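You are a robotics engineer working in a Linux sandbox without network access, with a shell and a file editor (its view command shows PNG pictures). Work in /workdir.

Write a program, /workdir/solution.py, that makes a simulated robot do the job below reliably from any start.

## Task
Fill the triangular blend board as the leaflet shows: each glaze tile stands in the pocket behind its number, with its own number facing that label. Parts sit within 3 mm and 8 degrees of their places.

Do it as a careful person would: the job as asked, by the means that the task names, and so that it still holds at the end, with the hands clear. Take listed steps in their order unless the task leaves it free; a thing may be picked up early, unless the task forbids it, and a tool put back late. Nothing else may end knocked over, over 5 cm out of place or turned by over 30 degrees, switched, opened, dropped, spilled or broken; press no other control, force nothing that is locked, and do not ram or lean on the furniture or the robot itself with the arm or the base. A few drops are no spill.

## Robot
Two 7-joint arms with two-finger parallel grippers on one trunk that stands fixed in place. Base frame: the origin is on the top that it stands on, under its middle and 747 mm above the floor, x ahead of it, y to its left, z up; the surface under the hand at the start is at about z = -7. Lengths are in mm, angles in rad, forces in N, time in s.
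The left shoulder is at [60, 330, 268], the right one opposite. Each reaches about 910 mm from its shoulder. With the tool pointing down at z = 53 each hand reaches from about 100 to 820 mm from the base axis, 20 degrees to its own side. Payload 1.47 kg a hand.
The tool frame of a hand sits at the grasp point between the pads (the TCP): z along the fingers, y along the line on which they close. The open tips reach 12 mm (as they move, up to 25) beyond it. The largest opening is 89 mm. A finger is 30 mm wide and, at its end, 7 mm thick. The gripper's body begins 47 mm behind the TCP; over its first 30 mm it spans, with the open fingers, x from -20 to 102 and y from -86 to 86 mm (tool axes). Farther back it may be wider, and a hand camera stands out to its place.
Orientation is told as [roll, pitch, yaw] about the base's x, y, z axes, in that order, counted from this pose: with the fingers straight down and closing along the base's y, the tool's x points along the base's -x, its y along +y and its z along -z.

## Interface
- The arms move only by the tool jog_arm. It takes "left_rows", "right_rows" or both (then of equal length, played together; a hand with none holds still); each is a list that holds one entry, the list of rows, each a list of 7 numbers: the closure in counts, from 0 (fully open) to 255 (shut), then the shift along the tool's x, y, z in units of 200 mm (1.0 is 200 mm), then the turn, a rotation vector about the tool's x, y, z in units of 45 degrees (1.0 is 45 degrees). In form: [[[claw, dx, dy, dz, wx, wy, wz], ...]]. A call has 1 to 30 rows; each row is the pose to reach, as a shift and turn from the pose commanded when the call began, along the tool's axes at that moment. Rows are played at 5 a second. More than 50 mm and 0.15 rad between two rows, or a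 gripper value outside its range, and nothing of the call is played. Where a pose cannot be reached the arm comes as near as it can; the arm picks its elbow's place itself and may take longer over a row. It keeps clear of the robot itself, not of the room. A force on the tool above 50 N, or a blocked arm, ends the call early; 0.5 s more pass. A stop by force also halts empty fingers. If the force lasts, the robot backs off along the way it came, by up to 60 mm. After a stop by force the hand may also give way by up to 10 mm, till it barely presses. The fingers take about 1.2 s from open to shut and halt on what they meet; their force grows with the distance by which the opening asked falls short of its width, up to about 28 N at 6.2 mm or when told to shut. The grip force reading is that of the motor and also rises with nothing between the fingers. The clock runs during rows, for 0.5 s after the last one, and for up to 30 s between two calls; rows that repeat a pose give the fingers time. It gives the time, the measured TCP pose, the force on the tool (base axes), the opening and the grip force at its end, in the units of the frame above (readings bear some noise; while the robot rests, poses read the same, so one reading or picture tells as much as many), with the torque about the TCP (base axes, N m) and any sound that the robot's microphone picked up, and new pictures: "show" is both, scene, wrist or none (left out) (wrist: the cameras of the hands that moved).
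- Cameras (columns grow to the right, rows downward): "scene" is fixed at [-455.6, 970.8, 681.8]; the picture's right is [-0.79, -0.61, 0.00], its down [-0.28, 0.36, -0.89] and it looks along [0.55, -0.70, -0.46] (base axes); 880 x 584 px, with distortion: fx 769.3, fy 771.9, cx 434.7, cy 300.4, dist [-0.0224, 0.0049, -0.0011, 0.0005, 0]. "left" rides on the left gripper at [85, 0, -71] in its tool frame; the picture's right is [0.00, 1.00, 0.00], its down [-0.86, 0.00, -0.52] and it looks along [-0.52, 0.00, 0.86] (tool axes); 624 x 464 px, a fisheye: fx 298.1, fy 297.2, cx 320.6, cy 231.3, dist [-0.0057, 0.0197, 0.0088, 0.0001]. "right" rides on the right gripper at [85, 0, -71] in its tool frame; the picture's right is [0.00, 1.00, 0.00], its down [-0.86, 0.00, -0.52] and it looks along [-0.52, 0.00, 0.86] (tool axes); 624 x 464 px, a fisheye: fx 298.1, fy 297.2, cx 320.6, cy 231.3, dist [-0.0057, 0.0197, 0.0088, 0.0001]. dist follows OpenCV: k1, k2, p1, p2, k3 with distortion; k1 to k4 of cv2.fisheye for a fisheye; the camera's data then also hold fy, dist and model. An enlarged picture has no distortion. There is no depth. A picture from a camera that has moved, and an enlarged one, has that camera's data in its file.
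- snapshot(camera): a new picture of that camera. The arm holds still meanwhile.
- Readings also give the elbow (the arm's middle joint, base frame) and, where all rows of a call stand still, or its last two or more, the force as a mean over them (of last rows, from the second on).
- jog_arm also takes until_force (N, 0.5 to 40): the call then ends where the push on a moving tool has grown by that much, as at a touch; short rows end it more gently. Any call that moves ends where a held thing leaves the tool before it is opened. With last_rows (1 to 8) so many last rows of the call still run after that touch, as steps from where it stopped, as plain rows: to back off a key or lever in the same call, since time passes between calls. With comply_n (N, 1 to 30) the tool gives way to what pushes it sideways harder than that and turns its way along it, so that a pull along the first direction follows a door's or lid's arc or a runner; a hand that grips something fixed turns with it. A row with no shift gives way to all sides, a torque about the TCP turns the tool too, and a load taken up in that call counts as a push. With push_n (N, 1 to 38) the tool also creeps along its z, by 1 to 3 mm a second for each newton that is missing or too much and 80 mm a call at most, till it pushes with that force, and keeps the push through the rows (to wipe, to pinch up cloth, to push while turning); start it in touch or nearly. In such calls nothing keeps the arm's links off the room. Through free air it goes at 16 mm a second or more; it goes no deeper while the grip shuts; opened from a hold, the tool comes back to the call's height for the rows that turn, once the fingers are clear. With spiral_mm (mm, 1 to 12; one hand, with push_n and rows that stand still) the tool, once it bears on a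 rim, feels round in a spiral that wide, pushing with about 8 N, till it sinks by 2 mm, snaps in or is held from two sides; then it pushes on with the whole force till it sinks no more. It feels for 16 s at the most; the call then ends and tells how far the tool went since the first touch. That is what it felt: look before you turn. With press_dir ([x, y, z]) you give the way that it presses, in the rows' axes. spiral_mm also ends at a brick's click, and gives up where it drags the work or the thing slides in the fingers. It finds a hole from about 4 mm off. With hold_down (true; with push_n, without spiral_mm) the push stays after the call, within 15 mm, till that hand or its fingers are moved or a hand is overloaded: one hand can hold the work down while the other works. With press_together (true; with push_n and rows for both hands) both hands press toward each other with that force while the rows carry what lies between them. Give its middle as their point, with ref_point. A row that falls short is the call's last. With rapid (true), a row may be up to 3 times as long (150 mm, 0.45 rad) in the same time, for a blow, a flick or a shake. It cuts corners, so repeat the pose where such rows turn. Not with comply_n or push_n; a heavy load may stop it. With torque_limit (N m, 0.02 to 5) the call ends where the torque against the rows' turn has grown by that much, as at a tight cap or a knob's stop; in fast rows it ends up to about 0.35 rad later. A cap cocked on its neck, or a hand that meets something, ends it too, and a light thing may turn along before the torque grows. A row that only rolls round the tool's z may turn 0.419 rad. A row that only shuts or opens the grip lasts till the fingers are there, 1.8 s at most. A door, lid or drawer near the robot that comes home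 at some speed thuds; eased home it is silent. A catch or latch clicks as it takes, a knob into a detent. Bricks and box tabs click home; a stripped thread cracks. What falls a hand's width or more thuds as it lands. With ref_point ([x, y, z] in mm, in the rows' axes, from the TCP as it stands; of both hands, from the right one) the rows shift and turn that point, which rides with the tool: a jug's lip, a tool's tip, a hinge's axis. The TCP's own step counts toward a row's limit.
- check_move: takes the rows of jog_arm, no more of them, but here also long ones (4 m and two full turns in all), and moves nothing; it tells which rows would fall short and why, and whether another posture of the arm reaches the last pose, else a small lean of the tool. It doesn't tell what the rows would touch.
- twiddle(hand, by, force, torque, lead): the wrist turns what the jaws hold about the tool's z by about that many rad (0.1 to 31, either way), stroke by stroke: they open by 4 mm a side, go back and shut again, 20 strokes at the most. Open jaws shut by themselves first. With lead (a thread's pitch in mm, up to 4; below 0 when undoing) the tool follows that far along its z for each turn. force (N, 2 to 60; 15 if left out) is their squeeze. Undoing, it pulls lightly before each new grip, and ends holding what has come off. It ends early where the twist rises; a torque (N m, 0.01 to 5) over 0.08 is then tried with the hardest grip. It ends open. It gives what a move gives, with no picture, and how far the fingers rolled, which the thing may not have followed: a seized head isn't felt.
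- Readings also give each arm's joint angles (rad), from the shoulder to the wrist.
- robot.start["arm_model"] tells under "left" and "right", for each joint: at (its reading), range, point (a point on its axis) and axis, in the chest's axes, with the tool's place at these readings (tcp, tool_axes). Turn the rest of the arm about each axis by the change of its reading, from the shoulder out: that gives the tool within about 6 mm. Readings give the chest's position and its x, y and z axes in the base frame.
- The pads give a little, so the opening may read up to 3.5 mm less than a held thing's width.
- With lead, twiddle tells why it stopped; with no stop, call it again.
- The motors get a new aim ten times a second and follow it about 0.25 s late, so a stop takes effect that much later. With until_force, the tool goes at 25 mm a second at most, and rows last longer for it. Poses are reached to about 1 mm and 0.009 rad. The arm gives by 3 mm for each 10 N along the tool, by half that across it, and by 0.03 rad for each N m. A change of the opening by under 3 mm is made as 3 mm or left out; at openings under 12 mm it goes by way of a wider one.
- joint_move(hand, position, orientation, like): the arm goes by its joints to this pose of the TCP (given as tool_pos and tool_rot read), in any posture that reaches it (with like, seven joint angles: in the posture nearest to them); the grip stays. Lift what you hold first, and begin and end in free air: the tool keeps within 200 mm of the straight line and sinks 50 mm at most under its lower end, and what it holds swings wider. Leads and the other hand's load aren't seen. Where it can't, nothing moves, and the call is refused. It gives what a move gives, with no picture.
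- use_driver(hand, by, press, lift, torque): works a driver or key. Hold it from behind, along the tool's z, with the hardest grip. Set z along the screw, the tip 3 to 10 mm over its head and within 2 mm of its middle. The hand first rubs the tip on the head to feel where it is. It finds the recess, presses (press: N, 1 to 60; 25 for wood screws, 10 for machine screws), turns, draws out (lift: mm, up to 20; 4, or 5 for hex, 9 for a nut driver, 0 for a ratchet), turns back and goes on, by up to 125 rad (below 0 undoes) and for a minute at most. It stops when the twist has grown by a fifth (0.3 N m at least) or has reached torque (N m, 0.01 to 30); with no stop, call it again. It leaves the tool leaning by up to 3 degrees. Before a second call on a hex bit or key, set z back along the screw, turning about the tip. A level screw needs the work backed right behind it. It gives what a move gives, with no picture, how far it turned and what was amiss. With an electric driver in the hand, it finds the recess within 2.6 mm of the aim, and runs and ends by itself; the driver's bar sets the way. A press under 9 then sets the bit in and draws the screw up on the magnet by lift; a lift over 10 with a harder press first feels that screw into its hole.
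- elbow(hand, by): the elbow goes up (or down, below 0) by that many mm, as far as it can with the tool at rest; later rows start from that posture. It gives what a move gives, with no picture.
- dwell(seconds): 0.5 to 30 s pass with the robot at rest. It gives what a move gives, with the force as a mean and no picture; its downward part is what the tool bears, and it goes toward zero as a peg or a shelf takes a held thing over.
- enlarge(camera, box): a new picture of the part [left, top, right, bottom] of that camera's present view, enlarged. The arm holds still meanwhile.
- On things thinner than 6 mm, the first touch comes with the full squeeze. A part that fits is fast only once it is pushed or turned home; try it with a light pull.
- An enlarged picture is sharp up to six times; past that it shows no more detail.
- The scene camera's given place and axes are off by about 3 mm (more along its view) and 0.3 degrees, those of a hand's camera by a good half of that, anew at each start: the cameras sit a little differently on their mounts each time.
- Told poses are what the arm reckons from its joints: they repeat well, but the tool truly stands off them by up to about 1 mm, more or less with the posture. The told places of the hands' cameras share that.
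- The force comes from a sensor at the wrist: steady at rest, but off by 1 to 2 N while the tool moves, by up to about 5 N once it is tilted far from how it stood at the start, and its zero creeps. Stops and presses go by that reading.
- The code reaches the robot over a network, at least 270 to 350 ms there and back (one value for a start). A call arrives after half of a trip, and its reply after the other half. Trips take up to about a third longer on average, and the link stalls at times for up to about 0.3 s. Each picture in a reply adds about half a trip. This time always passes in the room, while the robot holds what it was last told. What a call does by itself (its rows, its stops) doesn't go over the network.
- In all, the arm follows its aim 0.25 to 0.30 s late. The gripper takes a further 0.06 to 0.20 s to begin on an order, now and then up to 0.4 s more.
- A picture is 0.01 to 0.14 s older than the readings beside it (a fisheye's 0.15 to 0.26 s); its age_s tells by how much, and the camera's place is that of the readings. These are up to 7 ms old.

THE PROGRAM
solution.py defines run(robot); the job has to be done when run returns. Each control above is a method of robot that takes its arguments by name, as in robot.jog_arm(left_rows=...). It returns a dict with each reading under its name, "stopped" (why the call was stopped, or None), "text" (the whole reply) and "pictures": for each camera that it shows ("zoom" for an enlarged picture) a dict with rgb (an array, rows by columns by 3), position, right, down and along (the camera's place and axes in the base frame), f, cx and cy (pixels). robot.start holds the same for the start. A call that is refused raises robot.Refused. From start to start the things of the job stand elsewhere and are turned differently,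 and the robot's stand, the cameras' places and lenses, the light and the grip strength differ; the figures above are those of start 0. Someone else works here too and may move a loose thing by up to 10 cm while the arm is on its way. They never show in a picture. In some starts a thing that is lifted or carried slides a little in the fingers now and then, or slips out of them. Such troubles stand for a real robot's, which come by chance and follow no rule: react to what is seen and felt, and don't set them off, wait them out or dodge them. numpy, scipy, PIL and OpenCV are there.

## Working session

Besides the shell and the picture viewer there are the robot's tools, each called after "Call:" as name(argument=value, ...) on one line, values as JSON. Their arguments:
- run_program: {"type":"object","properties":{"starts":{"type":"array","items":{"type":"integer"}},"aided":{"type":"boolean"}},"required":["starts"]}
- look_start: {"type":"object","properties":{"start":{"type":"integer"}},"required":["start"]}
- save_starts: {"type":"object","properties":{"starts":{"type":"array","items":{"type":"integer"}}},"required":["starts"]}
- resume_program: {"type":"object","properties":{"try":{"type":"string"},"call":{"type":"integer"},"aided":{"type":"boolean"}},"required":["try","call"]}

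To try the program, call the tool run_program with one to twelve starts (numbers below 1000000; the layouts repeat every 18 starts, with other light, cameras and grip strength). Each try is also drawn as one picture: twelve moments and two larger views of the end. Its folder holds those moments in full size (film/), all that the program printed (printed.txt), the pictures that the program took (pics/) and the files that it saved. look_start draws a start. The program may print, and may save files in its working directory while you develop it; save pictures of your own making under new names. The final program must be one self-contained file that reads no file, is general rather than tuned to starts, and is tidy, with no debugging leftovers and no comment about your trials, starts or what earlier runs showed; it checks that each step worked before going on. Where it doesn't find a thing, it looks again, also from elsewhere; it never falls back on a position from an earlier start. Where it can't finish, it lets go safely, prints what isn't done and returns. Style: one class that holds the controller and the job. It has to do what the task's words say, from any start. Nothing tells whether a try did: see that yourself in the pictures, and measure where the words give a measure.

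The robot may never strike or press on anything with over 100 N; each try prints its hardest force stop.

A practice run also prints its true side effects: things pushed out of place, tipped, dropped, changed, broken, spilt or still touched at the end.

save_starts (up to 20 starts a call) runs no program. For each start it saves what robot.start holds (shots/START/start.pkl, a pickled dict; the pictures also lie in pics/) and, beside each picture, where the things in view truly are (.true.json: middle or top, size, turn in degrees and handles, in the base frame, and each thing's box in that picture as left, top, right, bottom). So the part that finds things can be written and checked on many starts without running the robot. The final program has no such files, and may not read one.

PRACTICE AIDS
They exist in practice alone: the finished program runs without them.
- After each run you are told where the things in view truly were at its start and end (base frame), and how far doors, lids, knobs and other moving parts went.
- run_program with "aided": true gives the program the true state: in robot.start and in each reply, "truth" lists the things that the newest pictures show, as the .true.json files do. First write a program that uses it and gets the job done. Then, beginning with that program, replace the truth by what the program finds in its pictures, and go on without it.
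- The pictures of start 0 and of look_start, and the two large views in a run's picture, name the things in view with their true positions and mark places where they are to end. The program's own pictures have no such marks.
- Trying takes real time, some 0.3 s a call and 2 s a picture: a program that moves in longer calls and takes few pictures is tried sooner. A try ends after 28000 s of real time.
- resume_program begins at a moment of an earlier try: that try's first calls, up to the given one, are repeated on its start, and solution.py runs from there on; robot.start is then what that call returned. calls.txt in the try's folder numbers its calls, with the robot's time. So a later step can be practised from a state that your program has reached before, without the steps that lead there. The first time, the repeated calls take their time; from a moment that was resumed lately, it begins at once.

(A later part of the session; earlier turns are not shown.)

```bash
cd /workdir && ls && ls src dev && wc -l src/* && cat src/00_head.py src/01_robot_const.py src/02_thing_const.py src/09_init.py src/10_geometry.py
```

```text
dev
pics
runs
shots
solution.py
src
start0
dev:
armov.py
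base.py
build.py
cam.py
data.py
feas.py
gather1.py
gather2.py
kin.py
lib.py
m1.png
m2.png
mb2.py
mboard.py
mont.py
mtile.py
sub.py
t1.py
t_board.py
t_col.py
t_mask.py
t_read.py
t_tiles.py
t_tiles2.py
truth.py
wrap.py

src:
00_head.py
01_robot_const.py
02_thing_const.py
09_init.py
10_geometry.py
20_arms.py
30_motion.py
40_camera.py
50_tracking.py
55_board.py
58_reading.py
60_tiles.py
70_planning.py
80_job.py
   15 src/00_head.py
   17 src/01_robot_const.py
   14 src/02_thing_const.py
   21 src/09_init.py
   35 src/10_geometry.py
  107 src/20_arms.py
  150 src/30_motion.py
   83 src/40_camera.py
  168 src/50_tracking.py
   90 src/55_board.py
   59 src/58_reading.py
   64 src/60_tiles.py
   91 src/70_planning.py
  243 src/80_job.py
 1157 total
"""Stands the fifteen glaze tiles in the pockets of the triangular blend board.

Lengths are in mm and poses are 4 x 4 matrices. Tile and board frames have x to the right of someone
who reads their numbers, y away from that reader and z up. Their measures are given for scale 1; the
true scale, the heights and all places are measured by the hand cameras.
"""
import itertools
from types import SimpleNamespace as Record

import cv2
import numpy as np
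from scipy import ndimage
from scipy.optimize import least_squares, linear_sum_assignment
from scipy.spatial.transform import Rotation

# The robot. LINKS and TRUNK are capsules (end, end, radius); LINKS are those of the right arm with all
# joints at zero, counted from its shoulder, and the left arm is its mirror image.
HANDS = {"left": -1, "right": 1}
TOOL_DOWN = np.diag([-1.0, 1.0, -1.0, 1.0])
FULL_OPENING = 89.0
LINKS = [
    (0, (0, 0, -250), (0, 0, -110), 48),
    (1, (0, 0, -110), (0, 0, 0), 48), (1, (0, 0, 0), (0, 45, 0), 48),
    (2, (0, 85, 0), (0, 80, 85), 46), (2, (0, 80, 85), (0, 0, 125), 46), (2, (0, 0, 125), (0, 0, 200), 46),
    (3, (0, 0, 200), (52, 0, 293), 45),
    (4, (52, -85, 293), (-20, -80, 365), 44), (4, (-20, -80, 365), (-25, 0, 385), 42),
    (4, (-25, 0, 385), (-25, 0, 460), 42),
    (5, (-25, 0, 460), (-25, -55, 550), 30), (5, (-25, -55, 550), (-25, -65, 635), 35),
    (6, (-25, -30, 635), (-25, 0, 635), 40), (6, (-25, 0, 635), (-101, 0, 635), 40),
    (6, (-101, 0, 635), (-101, 0, 735), 40)]
TRUNK = [((0, 0, 0), (0, 0, 15), 58), ((45, 0, 78), (-75, 0, 78), 34), ((0, 0, 90), (-200, 0, 820), 22)]
ROBOT_FEET = [((60, 330, 140), (43, 43, 150)), ((60, -330, 140), (43, 43, 150)), ((-5, 0, 70), (65, 30, 40))]

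# The board, counted from the middle of its top face at pocket 5. Rectangles are (left, near, right, far).
POCKETS = np.array([(58 * (i - row / 2), 102 - 51 * row, 0) for row in range(5) for i in range(row + 1)])
POCKET_RIM = (-16.65, -12.65, 16.65, 12.65)
NUMBER_FIELD = (-4.78, -28.05, 17.0, -14.9)
SWATCH_FIELD = (-17.0, -28.05, -4.78, -14.9)
BOARD_OUTLINE = np.array([(-180, -143.5), (180, -143.5), (180, -135), (25, 136.5), (-25, 136.5), (-180, -135)])
BOARD_HEIGHT, POCKET_DEPTH, LABEL_THICKNESS = 28.5, 7.0, 0.55

# A tile, counted from the middle of its sole: foot, stem and glazed slab as (middle, half size, edge radius).
TILE_PARTS = [((0, 0, 4), (16, 12, 4), 0.4), ((0, 0, 17), (15, 5.5, 9), 0.4), ((0, 0, 40), (15.45, 6.15, 18), 3.0)]
TILE_HEIGHT, SLAB_MIDDLE, TILE_NUMBER = 58.0, (0, 0, 41), (0, -6.45, 47)
STANDING = (10, 10, 1.5, 0.003, 0.003, 0.5)
LEAFLET_LEAN = 0.47
    """The controller of both arms, and the job."""

    class GiveUp(Exception):
        """The job cannot go on."""

    def __init__(self, robot):
        self.robot, self.readings = robot, robot.start
        self.arms = {hand: self.build_arm(hand) for hand in HANDS}
        self.trunk = np.vstack([self.beads(*capsule) for capsule in TRUNK])
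        self.parking_angles = {hand: self.postures(hand, [self.parking_pose(hand)])[0][0] for hand in HANDS}
        self.opening = {hand: FULL_OPENING for hand in HANDS}
        self.mounts = {hand: np.eye(4) for hand in HANDS}
        self.lenses = {hand: self.as_view(hand, robot.start["pictures"][hand]) for hand in HANDS}
        for lens in self.lenses.values():
            lens.pose = np.linalg.inv(lens.tool) @ lens.pose
        self.fine_ridges, self.coarse_ridges = self.tile_ridges(4), self.tile_ridges(12)
        self.working = None
        self.scale, self.table, self.board, self.leaflet = 1.0, 0.0, None, None
        self.figures, self.glazes = {}, {}
        self.loose, self.seated = [], {}

    # ---------------------------------------------------------------- geometry

    @staticmethod
    def pose(x=0.0, y=0.0, z=0.0, yaw=0.0, pitch=0.0, roll=0.0):
        pose = np.eye(4)
        pose[:3, :3] = Rotation.from_euler("xyz", [roll, pitch, yaw]).as_matrix()
        pose[:3, 3] = x, y, z
        return pose

    @staticmethod
    def apply(pose, points):
        return np.asarray(points, float) @ pose[:3, :3].T + pose[:3, 3]

    @staticmethod
    def yaw_of(pose):
        return np.arctan2(pose[1, 0], pose[0, 0])

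    @staticmethod
    def wrap(angle):
        return (angle + np.pi) % (2 * np.pi) - np.pi

    @staticmethod
    def gap(a, b):
        """The distance and the angle between two poses."""
        return np.linalg.norm(a[:3, 3] - b[:3, 3]), Rotation.from_matrix(a[:3, :3].T @ b[:3, :3]).magnitude()

    @staticmethod
    def beads(start, end, radius):
        """A capsule as a string of spheres (x, y, z, radius)."""
        count = int(np.linalg.norm(np.subtract(end, start)) / (0.8 * radius)) + 2
        return np.c_[np.linspace(start, end, count), np.full(count, radius)]

    def raised(self, pose, by):
        return self.pose(z=by) @ pose
```

```bash
cd /workdir && cat src/20_arms.py src/30_motion.py
```

```text
    # ---------------------------------------------------------------- arm model

    def build_arm(self, hand):
        """Refers the told arm model to zero joint angles and the base frame."""
        told = self.robot.start["arm_model"][hand]
        chest = np.array(self.robot.start["chest position"])
        axes = np.array(told["axis"])
        arm = Record(points=np.array(told["point"]) + chest, limits=np.array(told["range"]), tool=np.eye(4),
                     axes=axes / np.linalg.norm(axes, axis=1, keepdims=True), side=HANDS[hand])
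        arm.tool[:3, :3] = Rotation.from_matrix(np.transpose(told["tool_axes"])).as_matrix()
        arm.tool[:3, 3] = told["tcp"] + chest
        zero = self.link_frames(arm, -np.array([told["at"]]))[0]
        arm.points = np.array([self.apply(frame, point) for frame, point in zip(zero, arm.points)])
        arm.axes = np.einsum("jab,jb->ja", zero[:7, :3, :3], arm.axes)
        arm.tool, arm.shoulder = zero[7] @ arm.tool, arm.points[0]
        strings = [self.beads(*capsule[1:]) for capsule in LINKS]
        arm.owner = np.concatenate([[capsule[0]] * len(string) for capsule, string in zip(LINKS, strings)])
        arm.spheres = np.vstack(strings) * [1, arm.side, 1, 1] + np.r_[arm.shoulder, 0]
        return arm

    @staticmethod
    def link_frames(arm, angles):
        """How far each link is displaced from the arm's reference posture, for rows of joint angles."""
        frames = np.tile(np.eye(4), (len(angles), 8, 1, 1))
        for j, (point, axis) in enumerate(zip(arm.points, arm.axes)):
            turn = np.tile(np.eye(4), (len(angles), 1, 1))
            turn[:, :3, :3] = Rotation.from_rotvec(angles[:, j, None] * axis).as_matrix()
            turn[:, :3, 3] = point - turn[:, :3, :3] @ point
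            frames[:, j + 1] = frames[:, j] @ turn
        return frames

    def postures(self, hand, poses):
        """Elbow-up joint angles for tool poses, and whether each is reached well within the joint ranges."""
        arm, poses = self.arms[hand], np.asarray(poses)
        wrist = poses[:, :3, 3] - 247 * poses[:, :3, 2] - arm.shoulder
        bearing = np.arctan2(wrist[:, 1], wrist[:, 0])
        heading = np.arctan2(-poses[:, 0, 1], poses[:, 1, 1])
        angles = np.tile([0.0, 0.0, 0.0, 2.0, 0.0, 1.1, 0.0], (len(poses), 1))
        angles[:, 0], angles[:, 6] = arm.side * bearing, arm.side * (bearing - heading) - np.pi
        for _ in range(18):
            frames = self.link_frames(arm, angles)
            tool = frames[:, 7] @ arm.tool
            turn = Rotation.from_matrix(poses[:, :3, :3] @ tool[:, :3, :3].transpose(0, 2, 1)).as_rotvec()
            error = np.c_[(poses[:, :3, 3] - tool[:, :3, 3]) / 300, turn]
            if np.abs(error).max() < 1e-3:
                break
            axes = np.einsum("njab,jb->nja", frames[:, :7, :3, :3], arm.axes)
            points = np.einsum("njab,jb->nja", frames[:, :7, :3, :3], arm.points) + frames[:, :7, :3, 3]
            jacobian = np.concatenate([np.cross(axes, tool[:, None, :3, 3] - points) / 300, axes], axis=2)
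            jacobian[:, 2] = 0
            normal = jacobian @ jacobian.transpose(0, 2, 1) + 0.003 * np.eye(7)
            step = np.linalg.solve(normal, jacobian @ error[:, :, None])[:, :, 0]
            angles += step / np.maximum(1, 2 * np.abs(step).max(axis=1, keepdims=True))
        angles[:, 6] = self.wrap(angles[:, 6])
        inside = ((angles > arm.limits[:, 0] + 0.06) & (angles < arm.limits[:, 1] - 0.06)).all(axis=1)
        return angles, inside & (np.abs(error).max(axis=1) < 5e-3) & (angles[:, 3] > 0.6)

    @staticmethod
    def hand_spheres(opening):
        """Fingers, knuckles, body and camera as spheres in the tool frame."""
        half = opening / 2
        reach = 25 - 13 * (opening / FULL_OPENING) ** 2
        side = [(x, half + 4, reach - z, 4.5) for x in (-11, 0, 11) for z in (4, 13)]
        side += [(x, half + 6, reach - z, 7) for x in (-8, 8) for z in (24, 36)]
        side += [(0, half + 16, reach - 50, 14), (0, 52 + half / 3, -55, 18), (0, 18, -83, 37), (0, 12, -120, 38)]
        side = np.array(side)
        return np.vstack([side, side * [1, -1, 1, 1], [(85, 0, -77, 21), (62, 0, -100, 13)]])

    def body(self, hand, angles, opening):
        """The spheres of an arm and its hand for rows of joint angles, and the link that owns each."""
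        arm = self.arms[hand]
        grip = self.hand_spheres(opening)
        spheres = np.vstack([arm.spheres, np.c_[self.apply(arm.tool, grip[:, :3]), grip[:, 3]]])
        owner = np.r_[arm.owner, [7] * len(grip)]
        frames = self.link_frames(arm, np.atleast_2d(angles))[:, owner]
        centres = np.einsum("nsab,sb->nsa", frames[..., :3, :3], spheres[:, :3]) + frames[..., :3, 3]
        return centres, spheres[:, 3], owner

    @staticmethod
    def sphere_gap(a, a_radii, b, b_radii):
        square = (a ** 2).sum(-1)[..., None] + (b ** 2).sum(-1)[..., None, :] - 2 * a @ np.swapaxes(b, -1, -2)
        return (np.sqrt(np.maximum(square, 0)) - a_radii[:, None] - b_radii).min(axis=(-1, -2))

    def clearance(self, hand, poses, opening, ignore=None):
        """For tool poses: how far the arm stays from the robot, and how far the hand from the things."""
        angles, reached = self.postures(hand, poses)
        centres, radii, owner = self.body(hand, angles, opening)
        other = self.other(hand)
        (fixed,), fixed_radii, _ = self.body(other, self.parking_angles[other], FULL_OPENING)
        fixed, fixed_radii = np.vstack([fixed, self.trunk[:, :3]]), np.r_[fixed_radii + 15, self.trunk[:, 3]]
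        far, near, moving = owner >= 5, owner <= 2, owner >= 2
        robot = np.minimum(self.sphere_gap(centres[:, far], radii[far], centres[:, near], radii[near]),
                           self.sphere_gap(centres[:, moving], radii[moving], fixed, fixed_radii))
        robot = np.minimum(robot, 80 * (self.arms[hand].limits[6, 1] - np.abs(angles[:, 6])))
        things = (self.distance_to_things(centres[:, far], ignore) - radii[far]).min(axis=1)
        return np.where(reached, robot, -100.0), things

    @staticmethod
    def other(hand):
        return "left" if hand == "right" else "right"

    def parking_pose(self, hand):
        arm = self.arms[hand]
        bearing = -2.2 * arm.side
        x, y = arm.shoulder[:2] + 450 * np.array([np.cos(bearing), np.sin(bearing)])
        return self.pose(x, y, 360, bearing + np.pi) @ TOOL_DOWN

    # ---------------------------------------------------------------- motion

    def tool(self, hand):
        roll, pitch, yaw = self.readings[hand + "_tool_rot"]
        return self.pose(*self.readings[hand + "_tool_pos"], yaw, pitch, roll) @ TOOL_DOWN

    def rows(self, hand, poses):
        """Tool poses as rows for the hand as it stands."""
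        steps = np.linalg.inv(self.tool(hand)) @ np.asarray(poses)
        turns = Rotation.from_matrix(steps[:, :3, :3]).as_rotvec()
        for before, turn in zip(turns, turns[1:]):
            long_way = turn * (1 - 2 * np.pi / max(np.linalg.norm(turn), 1e-9))
            if np.linalg.norm(long_way - before) < np.linalg.norm(turn - before):
                turn[:] = long_way
        claw = np.full(len(steps), round(255 * (1 - self.opening[hand] / FULL_OPENING)))
        return {hand + "_rows": [np.c_[claw, steps[:, :3, 3] / 200, turns / (np.pi / 4)].tolist()]}

    def line(self, start, goal, step=40.0):
        """Poses on the straight way from start to goal, close enough together to be rows."""
        distance, angle = self.gap(start, goal)
        shares = np.linspace(0, 1, int(max(distance / step, angle / 0.13)) + 2)[1:, None]
        turn = Rotation.from_matrix(start[:3, :3].T @ goal[:3, :3]).as_rotvec()
        poses = np.tile(np.eye(4), (len(shares), 1, 1))
        poses[:, :3, :3] = start[:3, :3] @ Rotation.from_rotvec(shares * turn).as_matrix()
        poses[:, :3, 3] = start[:3, 3] + shares * (goal[:3, 3] - start[:3, 3])
        return list(poses)

    def follow(self, hand, path, step=40.0, **options):
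        """Moves the hand through poses; False if the robot stopped it on the way."""
        path = list(path)
        while path:
            poses, last = [], self.tool(hand)
            while path and len(poses) < 30 and self.gap(self.tool(hand), last)[1] < 2.7:
                last = self.line(last, path[0], step)[0]
                poses.append(last)
                if np.allclose(last, path[0], atol=1e-6):
                    path.pop(0)
            self.readings = self.robot.jog_arm(**self.rows(hand, poses), **options)
            if self.readings["stopped"] or self.gap(self.tool(hand), poses[-1])[0] > 15:
                return False
        return True

    def in_reach(self, hand, path):
        """Asks the robot whether the hand can follow the path from where it is."""
        picks = np.unique(np.linspace(0, len(path) - 1, min(len(path), 30)).round().astype(int))
        try:
            return "fall short" not in self.robot.check_move(**self.rows(hand, [path[i] for i in picks]))["text"]
        except self.robot.Refused:
            return False

    def set_opening(self, hand, opening):
        self.opening[hand] = opening
        self.follow(hand, [self.tool(hand)])

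    def route(self, hand, start, wrist_angle, goal, height):
        """A path that rises to the height, swings round the shoulder the way the wrist can turn, and sinks."""
        arm = self.arms[hand]
        ends = []
        for pose, joint in ((start, wrist_angle), (goal, self.postures(hand, [goal])[0][0, 6])):
            wrist = (pose[:3, 3] - 247 * pose[:3, 2] - arm.shoulder)[:2]
            heading = np.arctan2(-pose[0, 1], pose[1, 1])
            twist = arm.side * (np.arctan2(wrist[1], wrist[0]) - heading) - np.pi
            ends.append([*wrist, max(pose[2, 3], height), joint + self.wrap(twist - joint),
                         np.arctan2(pose[2, 0], -pose[2, 2])])
        (a, b), shares = np.array(ends), np.linspace(0, 1, 121)
        radii, bearings = np.hypot([a[0], b[0]], [a[1], b[1]]), np.arctan2([a[1], b[1]], [a[0], b[0]])
        swing = min(1.0, max(abs(b[3] - a[3]), 2 * abs(bearings[1] - bearings[0])) / 1.5)
        across = []
        for share in shares:
            x, y, z, twist, lean = a + share * (b - a)
            middle = swing * min(1.0, 4 * share, 4 - 4 * share)
            radius = max(np.hypot(x, y), radii.min() + middle * max(0.0, 270 - radii.min()))
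            bearing = np.arctan2(y, x) if np.ptp(bearings) < 2 else bearings[0] + share * np.diff(bearings)[0]
            lean -= middle * (lean - np.clip(lean, -0.1, 0.3))
            pose = self.pose(0, 0, z, bearing - arm.side * (twist + np.pi), lean) @ TOOL_DOWN
            wrist = arm.shoulder[:2] + radius * np.array([np.cos(bearing), np.sin(bearing)])
            pose[:2, 3] = wrist + 247 * pose[:2, 2]
            across.append(pose)
        path = self.line(start, across[0])
        for pose, following in zip(across[1:], across[2:]):
            distance, angle = self.gap(path[-1], following)
            if distance > 40 or angle > 0.13:
                path.append(pose)
        return path + [across[-1]] + self.line(across[-1], goal)

    def travel(self, hand, goal, height):
        """Takes the hand to the goal over everything lower than the height; False if it does not get there."""
        for extra in (0, 80, 180):
            start = self.tool(hand)
            path = self.route(hand, start, self.readings[hand + "_joint angles"][6], goal, height + extra)
            if self.leaflet is not None:
                spheres = self.hand_spheres(self.opening[hand])
                room = [(self.leaflet_distance(self.apply(pose, spheres[:, :3])) - spheres[:, 3]).min() for pose in path]
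                if min(room) < min(12, room[0] - 2, room[-1] - 2):
                    continue
            if self.in_reach(hand, path):
                return self.follow(hand, path) and self.gap(self.tool(hand), goal)[0] < 5
        return False

    def rise(self, hand, height):
        """Lifts the hand straight up to the height, or as far as the arm lets it."""
        start = self.tool(hand)
        for share in (1, 0.6, 0.3):
            goal = self.raised(start, share * (height - start[2, 3]))
            if height - start[2, 3] < 3 or self.in_reach(hand, self.line(start, goal)):
                return height - start[2, 3] < 3 or self.follow(hand, [goal])
        return False

    def raise_elbow(self, hand):
        """Brings the arm back to the elbow-up posture that the plans assume."""
        if abs(self.readings[hand + "_joint angles"][2]) > 0.3:
            try:
                self.readings = self.robot.elbow(hand=hand, by=200)
            except self.robot.Refused:
                pass

    def park(self, hand):
        self.rise(hand, self.safe_height())
        self.travel(hand, self.survey_pose(hand, -0.1, 330, 360), self.safe_height())
        if not self.swing(hand, self.parking_pose(hand)):
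            raise self.GiveUp(f"the {hand} arm cannot be moved out of the way")

    def use(self, hand):
        """Lets this hand work, with the other one parked."""
        if self.working != hand:
            if self.working:
                self.park(self.working)
            self.working = hand
            self.swing(hand, self.survey_pose(hand, 0.2, 330, 360))

    def safe_height(self):
        """The tool height at which a held tile passes over the tiles on the board."""
        return self.table + (BOARD_HEIGHT + 2 * TILE_HEIGHT) * self.scale + 8

    def swing(self, hand, goal):
        """Goes by the joints into the elbow-up posture at a goal high above the table."""
        angles, _ = self.postures(hand, [goal])
        orientation = Rotation.from_matrix((goal @ TOOL_DOWN)[:3, :3]).as_euler("xyz")
        try:
            self.readings = self.robot.joint_move(hand=hand, position=goal[:3, 3].tolist(),
                                                  orientation=orientation.tolist(), like=angles[0].tolist())
        except self.robot.Refused:
            return False
        return not self.readings["stopped"]

    def survey_pose(self, hand, bearing, radius=330, height=330, twist=1.57):
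        arm = self.arms[hand]
        x, y = arm.shoulder[:2] + radius * np.array([np.cos(bearing), arm.side * np.sin(bearing)])
        return self.pose(x, y, height, arm.side * (bearing - twist - np.pi), 0.3) @ TOOL_DOWN
```

```bash
cd /workdir && cat src/40_camera.py src/50_tracking.py src/55_board.py
```

```text
    # ---------------------------------------------------------------- cameras

    def as_view(self, hand, picture):
        """A picture of a hand camera with its pose, and the state of that hand."""
        pose = np.eye(4)
        pose[:3, :3] = Rotation.from_matrix(np.c_[picture["right"], picture["down"], picture["along"]]).as_matrix()
        pose[:3, 3] = picture["position"]
        return Record(hand=hand, told=pose, pose=pose @ self.mounts[hand], tool=self.tool(hand), rgb=picture["rgb"],
                      tones=cv2.GaussianBlur(16 * np.sqrt(picture["rgb"], dtype=np.float32), (0, 0), 0.7),
                      centre=np.array([picture["cx"], picture["cy"]]),
                      focal=np.array([picture["f"], picture.get("fy", picture["f"])]),
                      fisheye=picture["dist"] if picture.get("model") == "fisheye" else None,
                      opening=self.readings[hand + "_gripper_width"])

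    @staticmethod
    def project(view, points):
        local = (np.asarray(points, float) - view.pose[:3, 3]) @ view.pose[:3, :3]
        if view.fisheye is None:
            return view.centre + view.focal * local[..., :2] / np.maximum(local[..., 2:], 1.0)
        across = np.linalg.norm(local[..., :2], axis=-1, keepdims=True) + 1e-9
        angle = np.minimum(np.arctan2(across, local[..., 2:]), 1.5)
        bent = angle * np.polyval([*view.fisheye[::-1], 1], angle ** 2)
        return view.centre + view.focal * local[..., :2] * bent / across

    @staticmethod
    def rays(view, pixels):
        """Unit directions in the base frame through pixels."""
        flat = (np.asarray(pixels, float) - view.centre) / view.focal
        bent = np.linalg.norm(flat, axis=-1, keepdims=True) + 1e-9
        angle = np.arctan(bent)
        if view.fisheye is not None:
            angle = bent
            for _ in range(6):
                angle = bent / np.polyval([*view.fisheye[::-1], 1], angle ** 2)
        return np.concatenate([flat / bent * np.sin(angle), np.cos(angle)], axis=-1) @ view.pose[:3, :3].T

    @staticmethod
    def sample(image, pixels):
        """Interpolated image values at pixels of any shape."""
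        flat = np.asarray(pixels, np.float32).reshape(-1, 2)
        padded = np.resize(flat, (len(flat) // 1024 + 1, 1024, 2))
        values = cv2.remap(image, padded, None, cv2.INTER_LINEAR, borderMode=cv2.BORDER_REPLICATE)
        return values.reshape(-1, *image.shape[2:])[:len(flat)].reshape(*np.shape(pixels)[:-1], *image.shape[2:])

    def wide_view(self, hand):
        return self.as_view(hand, self.robot.snapshot(camera=hand)["pictures"][hand])

    def close_view(self, hand, points):
        """An enlarged picture of the region that holds the points."""
        lens = self.lenses[hand]
        pixels = self.project(lens, self.apply(np.linalg.inv(self.tool(hand)), points))
        size = np.array(lens.rgb.shape[1::-1])
        half = np.clip(np.ptp(pixels, axis=0).max() / 2, 52, size.min() / 2)
        middle = np.clip((pixels.min(axis=0) + pixels.max(axis=0)) / 2, half, size - half)
        box = np.r_[middle - half, middle + half].round().astype(int).tolist()
        return self.as_view(hand, self.robot.enlarge(camera=hand, box=box)["pictures"]["zoom"])

    def viewing_pose(self, hand, target, azimuth, elevation, distance, aside):
        """The tool pose whose camera sees the target from that direction, turned aside by an angle."""
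        eye = target + distance * np.r_[np.cos(elevation) * np.array([np.cos(azimuth), np.sin(azimuth)]),
                                        np.sin(elevation)]
        ahead = np.arctan2(np.sin(elevation), np.cos(elevation) * np.cos(aside))
        pose = self.pose(yaw=azimuth + np.pi + aside, pitch=ahead - 1.15) @ TOOL_DOWN
        pose[:3, 3] = eye - pose[:3, :3] @ self.lenses[hand].pose[:3, 3]
        return pose

    def look_at(self, hand, points, angles, screens=()):
        """Takes the hand to the first of the viewing angles that it can take and that shows all the points."""
        poses = np.array([self.viewing_pose(hand, np.mean(points, axis=0), *each) for each in angles])
        lens, tries = self.lenses[hand], 0
        for group in np.array_split(poses, 1 + len(poses) // 40):
            robot, things = self.clearance(hand, group, self.opening[hand])
            for pose in group[(robot > 15) & (things > 25)]:
                view = Record(**{**vars(lens), "pose": pose @ lens.pose, "tool": pose, "opening": self.opening[hand]})
                if self.in_sight(view, points, screens, border=20).all():
                    self.use(hand)
                    if self.travel(hand, pose, self.safe_height()):
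                        return True
                    tries += 1
                    if tries == 3:
                        return False
        return False

    # ---------------------------------------------------------------- fitting models to pictures

    @staticmethod
    def shifted(step):
        """The pose for a shift and a rotation vector."""
        pose = np.eye(4)
        pose[:3, :3], pose[:3, 3] = Rotation.from_rotvec(step[3:6]).as_matrix(), step[:3]
        return pose

    @staticmethod
    def edge(start, end, count, light=0):
        """Samples (point, direction, light) along an edge; light is 1 where its left side is the whiter one."""
        way = np.subtract(end, start)
        points = start + np.linspace(0.12, 0.88, count)[:, None] * way
        return np.c_[points, np.tile(np.r_[way / np.linalg.norm(way), light], (count, 1))]

    def frame_edges(self, rectangle, z, count, light=0):
        left, near, right, far = rectangle
        corners = np.array([(left, near, z), (right, near, z), (right, far, z), (left, far, z)])
        return np.vstack([self.edge(a, b, count, light) for a, b in zip(corners, np.roll(corners, -1, axis=0))])

    @staticmethod
    def behind_box(eye, points, middle, half):
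        """Whether the way from the eye to each point passes through an upright box."""
        way = points - eye
        way = np.where(np.abs(way) < 1e-9, 1e-9, way)
        low, high = (np.subtract(middle, half) - eye) / way, (np.add(middle, half) - eye) / way
        entry, leaving = np.minimum(low, high).max(axis=-1), np.maximum(low, high).min(axis=-1)
        return (entry < leaving) & (entry < 1) & (leaving > 0)

    def in_sight(self, view, points, screens=(), border=4):
        """Whether points are in the picture, and neither behind the robot nor behind tiles at the given poses."""
        pixels = self.project(view, points)
        eye, local = view.pose[:3, 3], self.apply(np.linalg.inv(view.tool), points)
        seen = ((pixels > border) & (pixels < np.array(view.rgb.shape[1::-1]) - border)).all(axis=-1)
        seen &= (points - eye) @ view.pose[:3, 2] > 0.5 * np.linalg.norm(points - eye, axis=-1)
        lens, half = self.apply(np.linalg.inv(view.tool), eye), view.opening / 2
        reach = 26 - 13 * (view.opening / FULL_OPENING) ** 2
        seen &= ~self.behind_box(lens, local, (0, 0, -100), (42, 90, 54))
        for side in (-1, 1):
            seen &= ~self.behind_box(lens, local, (0, side * (half + 7), reach - 35), (17, 8, 35))
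            seen &= ~self.behind_box(lens, local, (0, side * (half + 24), reach - 62), (19, 24, 26))
        for middle, size in ROBOT_FEET:
            seen &= ~self.behind_box(eye, points, middle, size)
        for pose in screens:
            back = np.linalg.inv(pose)
            lens, local = self.apply(back, eye) / self.scale, self.apply(back, points) / self.scale
            for middle, size, _ in TILE_PARTS:
                seen &= ~self.behind_box(lens, local, middle, np.add(size, 1.5))
        return seen

    def board_edges(self, view, pose, screens=(), rims=True):
        """The edges of the labels and the empty pockets' rims that the view shows."""
        label, rim = self.frame_edges(NUMBER_FIELD, LABEL_THICKNESS, 4, light=1), self.frame_edges(POCKET_RIM, 0, 5)
        edges = np.vstack([(np.vstack([label, rim]) if rims and number not in self.seated else label)
                           + np.r_[pocket, 0, 0, 0, 0] for number, pocket in enumerate(POCKETS, start=1)])
        edges[:, :3] *= self.scale
        return edges[self.in_sight(view, self.apply(pose, edges[:, :3]), screens)]

    @staticmethod
    def tile_ridges(spacing):
        """Samples along those edges of a tile that can be part of its outline."""
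        rows = []
        for part, (middle, half, radius) in enumerate(TILE_PARTS):
            for axis, a, b in itertools.product(range(3), (-1, 1), (-1, 1)):
                along, corner = np.eye(3)[axis], np.roll([0, a, b], axis)
                if axis == 2 or part == 0 or (part == 2 and corner[2] > 0):
                    count = int(np.ceil(2 * half[axis] / spacing))
                    for share in (2 * np.arange(count) + 1) / count - 1:
                        point = middle + (corner + 0.9 * share * along) * np.subtract(half, radius)
                        rows.append(np.r_[point, along, corner, radius, part])
        rows = np.array(rows)
        return Record(point=rows[:, :3], along=rows[:, 3:6], corner=rows[:, 6:9], radius=rows[:, 9:10], part=rows[:, 10])

    def tile_outlines(self, eyes, ridges):
        """For eyes in a tile's frame: points on its ridges, the way out of the outline, and which are on it."""
        eyes = eyes[:, None] / self.scale
        out = np.cross(ridges.along, ridges.point - eyes)
        out *= np.sign((out * ridges.corner).sum(axis=2, keepdims=True)) / np.linalg.norm(out, axis=2, keepdims=True)
        points = ridges.point + ridges.radius * out
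        shown = (out * ridges.corner).min(axis=2) >= 0
        for part, (middle, half, _) in enumerate(TILE_PARTS):
            shown &= (ridges.part == part) | ~self.behind_box(eyes, points, middle, np.add(half, 0.3))
        return points * self.scale, out, shown

    def tile_edges(self, view, pose, screens=(), on_table=True):
        """The edges of a tile's outline that the view shows; on the table, the outside is the whiter side."""
        eye = self.apply(np.linalg.inv(pose), view.pose[:3, 3])
        (points,), (out,), (shown,) = self.tile_outlines(eye[None], self.fine_ridges)
        along = np.cross(points - eye, out)
        edges = np.c_[points, along / np.linalg.norm(along, axis=1, keepdims=True), np.full(len(out), on_table)][shown]
        return edges[self.in_sight(view, self.apply(pose, edges[:, :3]), screens)]

    def outline_contrast(self, views, poses):
        """For many tile poses: how sharply the pictures change across the outline that such a tile would have."""
        total, weights = np.zeros(len(poses)), np.zeros(len(poses))
        for view in views:
            weight = self.trust(view, poses[:, :3, 3] + 30 * poses[:, :3, 2])
            for chunk in np.array_split(np.flatnonzero(weight), 1 + len(poses) // 2000) if weight.any() else ():
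                turns, places = poses[chunk, :3, :3], poses[chunk, :3, 3]
                points, out, shown = self.tile_outlines(np.einsum("nab,na->nb", turns, view.pose[:3, 3] - places),
                                                        self.coarse_ridges)
                owner = np.nonzero(shown)[0]
                inside, outside = (self.sample(view.tones, self.project(view, places[owner] + np.einsum(
                    "nab,nb->na", turns[owner], (points + side * out)[shown]))) for side in (-2.2, 2.2))
                step = np.tanh(np.linalg.norm(outside - inside, axis=1) / 45)
                step *= np.where(outside.min(axis=1) > inside.min(axis=1), 1, 0.4)
                total[chunk] += weight[chunk] * np.bincount(owner, step, len(chunk)) / shown.sum(axis=1)
            weights += weight
        return total / np.maximum(weights, 0.3)

    def trust(self, view, points):
        """How much a view counts for what is at the points."""
        distance = np.linalg.norm(points - view.pose[:3, 3], axis=1)
        return self.in_sight(view, points, border=12) * np.clip((650 - distance) / 300, 0, 1)

    def edge_profiles(self, view, pose, edges, offsets):
        """The colour step across each edge at offsets (pixels), with the edges' pixels and normals."""
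        pixels = self.project(view, self.apply(pose, edges[:, :3]))
        along = self.project(view, self.apply(pose, edges[:, :3] + 0.5 * edges[:, 3:6])) - pixels
        along /= np.linalg.norm(along, axis=1, keepdims=True) + 1e-9
        left = along[:, ::-1] * [1, -1]
        across = pixels[:, None] + offsets[:, None] * left[:, None]
        on_left, on_right = (sum(self.sample(view.tones, across + side * left[:, None] + slide * along[:, None])
                                 for slide in (-1.5, 0, 1.5)) / 3 for side in (1, -1))
        fitting = (edges[:, 6:] == 0) | (on_left.min(axis=2) > on_right.min(axis=2))
        return np.linalg.norm(on_left - on_right, axis=2) * fitting, pixels, left

    def fit(self, views, edges_of, pose, spread, reaches=(4, 3, 2, 1.2, 0.8, 0.6), prior=None):
        """Moves a model onto the edges in the pictures, searching as far (mm) as the reaches say. Spread tells how
        far it may be off the prior, along and about its axes. Gives the pose and the share of edges that match."""
        prior, support = pose if prior is None else prior, 0.0
        for reach in reaches:
            slopes, misfits, sharp, total = [], [], 0, 0
            for view in views:
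                edges = edges_of(view, pose)
                if len(edges) < 4:
                    continue
                points = self.apply(pose, edges[:, :3])
                size = np.linalg.norm(points - view.pose[:3, 3], axis=1) / view.focal[0]
                window = max(2.0, reach / size.mean())
                offsets = np.linspace(-window, window, 2 * int(np.clip(window, 4, 24)) + 1)
                steps, pixels, left = self.edge_profiles(view, pose, edges, offsets)
                peaks = (steps[:, 1:-1] > steps[:, :-2]) & (steps[:, 1:-1] >= steps[:, 2:]) & (steps[:, 1:-1] > 5)
                best = (peaks * steps[:, 1:-1] * np.exp(-(offsets[1:-1] / window) ** 2)).argmax(axis=1)
                before, peak, after = (steps[np.arange(len(best)), best + k] for k in range(3))
                found = peaks.any(axis=1)
                bend = np.where(found, 2 * peak - before - after, 1.0)
                misfit = (offsets[best + 1] + (offsets[1] - offsets[0]) * (after - before) / (2 * bend)) * size
                nudges = np.diag([1e-2] * 3 + [1e-4] * 3)
                moved = [self.project(view, self.apply(pose @ self.shifted(n), edges[:, :3])) - pixels for n in nudges]
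                slope = np.einsum("knc,nc->nk", moved, left) * size[:, None] / np.diag(nudges)
                noise = np.maximum(0.25 * reach, 0.5 * size)[found]
                slopes.append(slope[found] / noise[:, None])
                misfits.append(misfit[found] / noise)
                sharp, total = sharp + (np.abs(misfit) < 0.35 + 0.7 * size)[found].sum(), total + len(edges)
            if total < 12:
                return pose, 0.0
            slope, misfit, support = np.vstack(slopes), np.concatenate(misfits), sharp / total
            off = np.linalg.inv(pose) @ prior
            pull, stiffness = np.r_[off[:3, 3], Rotation.from_matrix(off[:3, :3]).as_rotvec()], np.power(spread, -2.0)
            step = np.zeros(6)
            for softness in (9, 3, 1, 1):
                weighted = slope.T / (1 + (misfit - slope @ step) ** 2 / softness) / 3
                step = np.linalg.solve(weighted @ slope + np.diag(stiffness), weighted @ misfit + stiffness * pull)
            pose = pose @ self.shifted(step)
        return pose, support

    # ---------------------------------------------------------------- finding the board

    def label_points(self, field, spots):
        """Points given as shares of a field's width and depth, on each of the board's labels."""
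        low, high = np.array(field[:2]), np.array(field[2:])
        spots = np.c_[low + np.array(spots) * (high - low), np.full(len(spots), LABEL_THICKNESS)]
        return (POCKETS[:, None] + spots) * self.scale

    def spot_board(self, view):
        """Searches a picture for the lattice of white labels; gives the board's pose as this view has it, or None."""
        cell, height = 2.0, self.table + BOARD_HEIGHT
        x, y = np.meshgrid(np.arange(0, 760, cell), np.arange(-700, 700, cell))
        ground = np.dstack([x, y, np.full_like(x, height)])
        white = np.log(self.sample(view.tones, self.project(view, ground))[..., 2] + 20)
        white = cv2.morphologyEx(white, cv2.MORPH_CLOSE, np.ones((3, 3)))
        lift = cv2.morphologyEx(white, cv2.MORPH_TOPHAT, cv2.getStructuringElement(cv2.MORPH_ELLIPSE, (13, 13)))
        lift = cv2.GaussianBlur(np.minimum(lift, 0.4) * self.in_sight(view, ground), (0, 0), 2)
        blobs = ground[(lift == ndimage.maximum_filter(lift, 11)) & (lift > 0.15)][:, :2]
        labels = self.label_points(NUMBER_FIELD, [(0.5, 0.5)])[:, 0]
        best = (1.3, None)
        for yaw, size in itertools.product(np.arange(-0.8, 0.8, 0.025) - np.pi / 2, np.arange(0.88, 1.13, 0.04)):
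            lattice = size * self.apply(self.pose(yaw=yaw), labels)[:, :2]
            origins = (blobs[:, None] - lattice[[4, 7, 8]]).reshape(-1, 2)
            if len(origins):
                scores = self.sample(lift, (origins[:, None] + lattice - ground[0, 0, :2]) / cell).sum(axis=1)
                if scores.max() > best[0]:
                    eye = view.pose[:3, 3]
                    best = scores.max(), self.pose(*eye + (np.r_[origins[scores.argmax()], height] - eye) / size, yaw)
        return None if best[1] is None else self.sight_board(view, best[1])

    def sight_board(self, view, pose, screens=()):
        """The board's pose as this view has it, from a pose within some millimetres; None if it is not there."""
        spread = (20, 20, 20, 0.005, 0.005, 0.05)
        pose, _ = self.fit([view], lambda v, p: self.board_edges(v, p, screens, False), pose, spread, (7, 6, 4, 2, 1))
        pose, support = self.fit([view], lambda v, p: self.board_edges(v, p, screens), pose, spread, (1, 0.6))
        return pose if support > 0.65 and len(self.board_edges(view, pose, screens, False)) > 30 else None

    def calibrate(self, sightings):
        """Finds the board's pose and scale, and how each camera really sits, from pairs of view and seen pose."""
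        labels = self.label_points(NUMBER_FIELD, [(0.5, 0.5)])[:, 0]
        seen = []
        for view, pose in sightings:
            shown = self.in_sight(view, self.apply(pose, labels))
            rays = self.apply(np.linalg.inv(view.pose) @ pose, labels[shown])
            seen.append((view, labels[shown] / self.scale, rays / np.linalg.norm(rays, axis=1, keepdims=True)))
        doubt = np.tile([1.3] * 3 + [0.0025] * 3, 2)
        sway = np.array([0.4] * 3 + [0.0008] * 3)

        def mounts(values):
            return {hand: self.shifted(step) for hand, step in zip(HANDS, (values[5:17] * doubt).reshape(2, 6))}

        def misfit(values):
            board, mount, parts = self.pose(*values[:4]), mounts(values), [values[5:]]
            for (view, points, rays), step in zip(seen, values[17:].reshape(-1, 6)):
                camera = view.told @ mount[view.hand] @ self.shifted(step * sway)
                local = self.apply(np.linalg.inv(camera) @ board, points * values[4])
                parts.append(np.cross(local, rays).ravel() / 0.3)
            return np.concatenate(parts)

        first = sightings[0][1]
        values = np.r_[first[:3, 3], self.yaw_of(first), self.scale, np.zeros(12 + 6 * len(seen))]
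        values = least_squares(misfit, values, loss="soft_l1", f_scale=2, x_scale="jac", max_nfev=25).x
        self.board, self.scale, self.mounts = self.pose(*values[:4]), values[4], mounts(values)
        self.table = values[2] - BOARD_HEIGHT * self.scale
        self.dbg = values

    def find_leaflet(self, views):
        """Sweeps a leaning sheet backward from the board's tip until the views agree on what is printed on it."""
        prints = [cv2.GaussianBlur(view.tones[..., 1], (0, 0), 2) - cv2.GaussianBlur(view.tones[..., 1], (0, 0), 8)
                  for view in views]
        across, up = np.meshgrid(np.arange(-420, 421, 6.0), np.arange(20, 170, 6.0))
        sheet = np.dstack([across, 0 * up, up])
        tip = self.board @ self.pose(0, BOARD_OUTLINE[:, 1].max() * self.scale, -BOARD_HEIGHT * self.scale)
        middle = self.apply(tip @ self.pose(y=40, roll=-LEAFLET_LEAN), sheet)
        shown = [(view, np.clip(marks, -10, 10), self.in_sight(view, middle, border=25))
                 for view, marks in zip(views, prints)]
        shown = [each for each in shown if each[2].mean() > 0.1]
        trials = []
        for back, yaw in itertools.product(range(0, 130, 5), np.arange(-0.14, 0.15, 0.035)):
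            pose = tip @ self.pose(y=back, yaw=yaw, roll=-LEAFLET_LEAN)
            points = self.apply(pose, sheet)
            marks = np.array([self.sample(image, self.project(view, points)) * seen for view, image, seen in shown])
            trials.append((pose, (marks.sum(axis=0) ** 2 - (marks ** 2).sum(axis=0)).mean(axis=0)))
        pose, agreement = max(trials, key=lambda trial: trial[1].mean())
        self.dbg = agreement, [round(float(t[1].mean()), 1) for t in sorted(trials, key=lambda t: -t[1].mean())[::40]]
        if len(shown) < 2 or agreement.mean() < 5:
            return Record(pose=tip @ self.pose(y=15, roll=-LEAFLET_LEAN), left=-420, right=420)
        printed = across[0, ndimage.uniform_filter1d(agreement, 5) > 0.25 * agreement.mean()]
        return Record(pose=pose, left=printed.min() - 35, right=printed.max() + 35)
```

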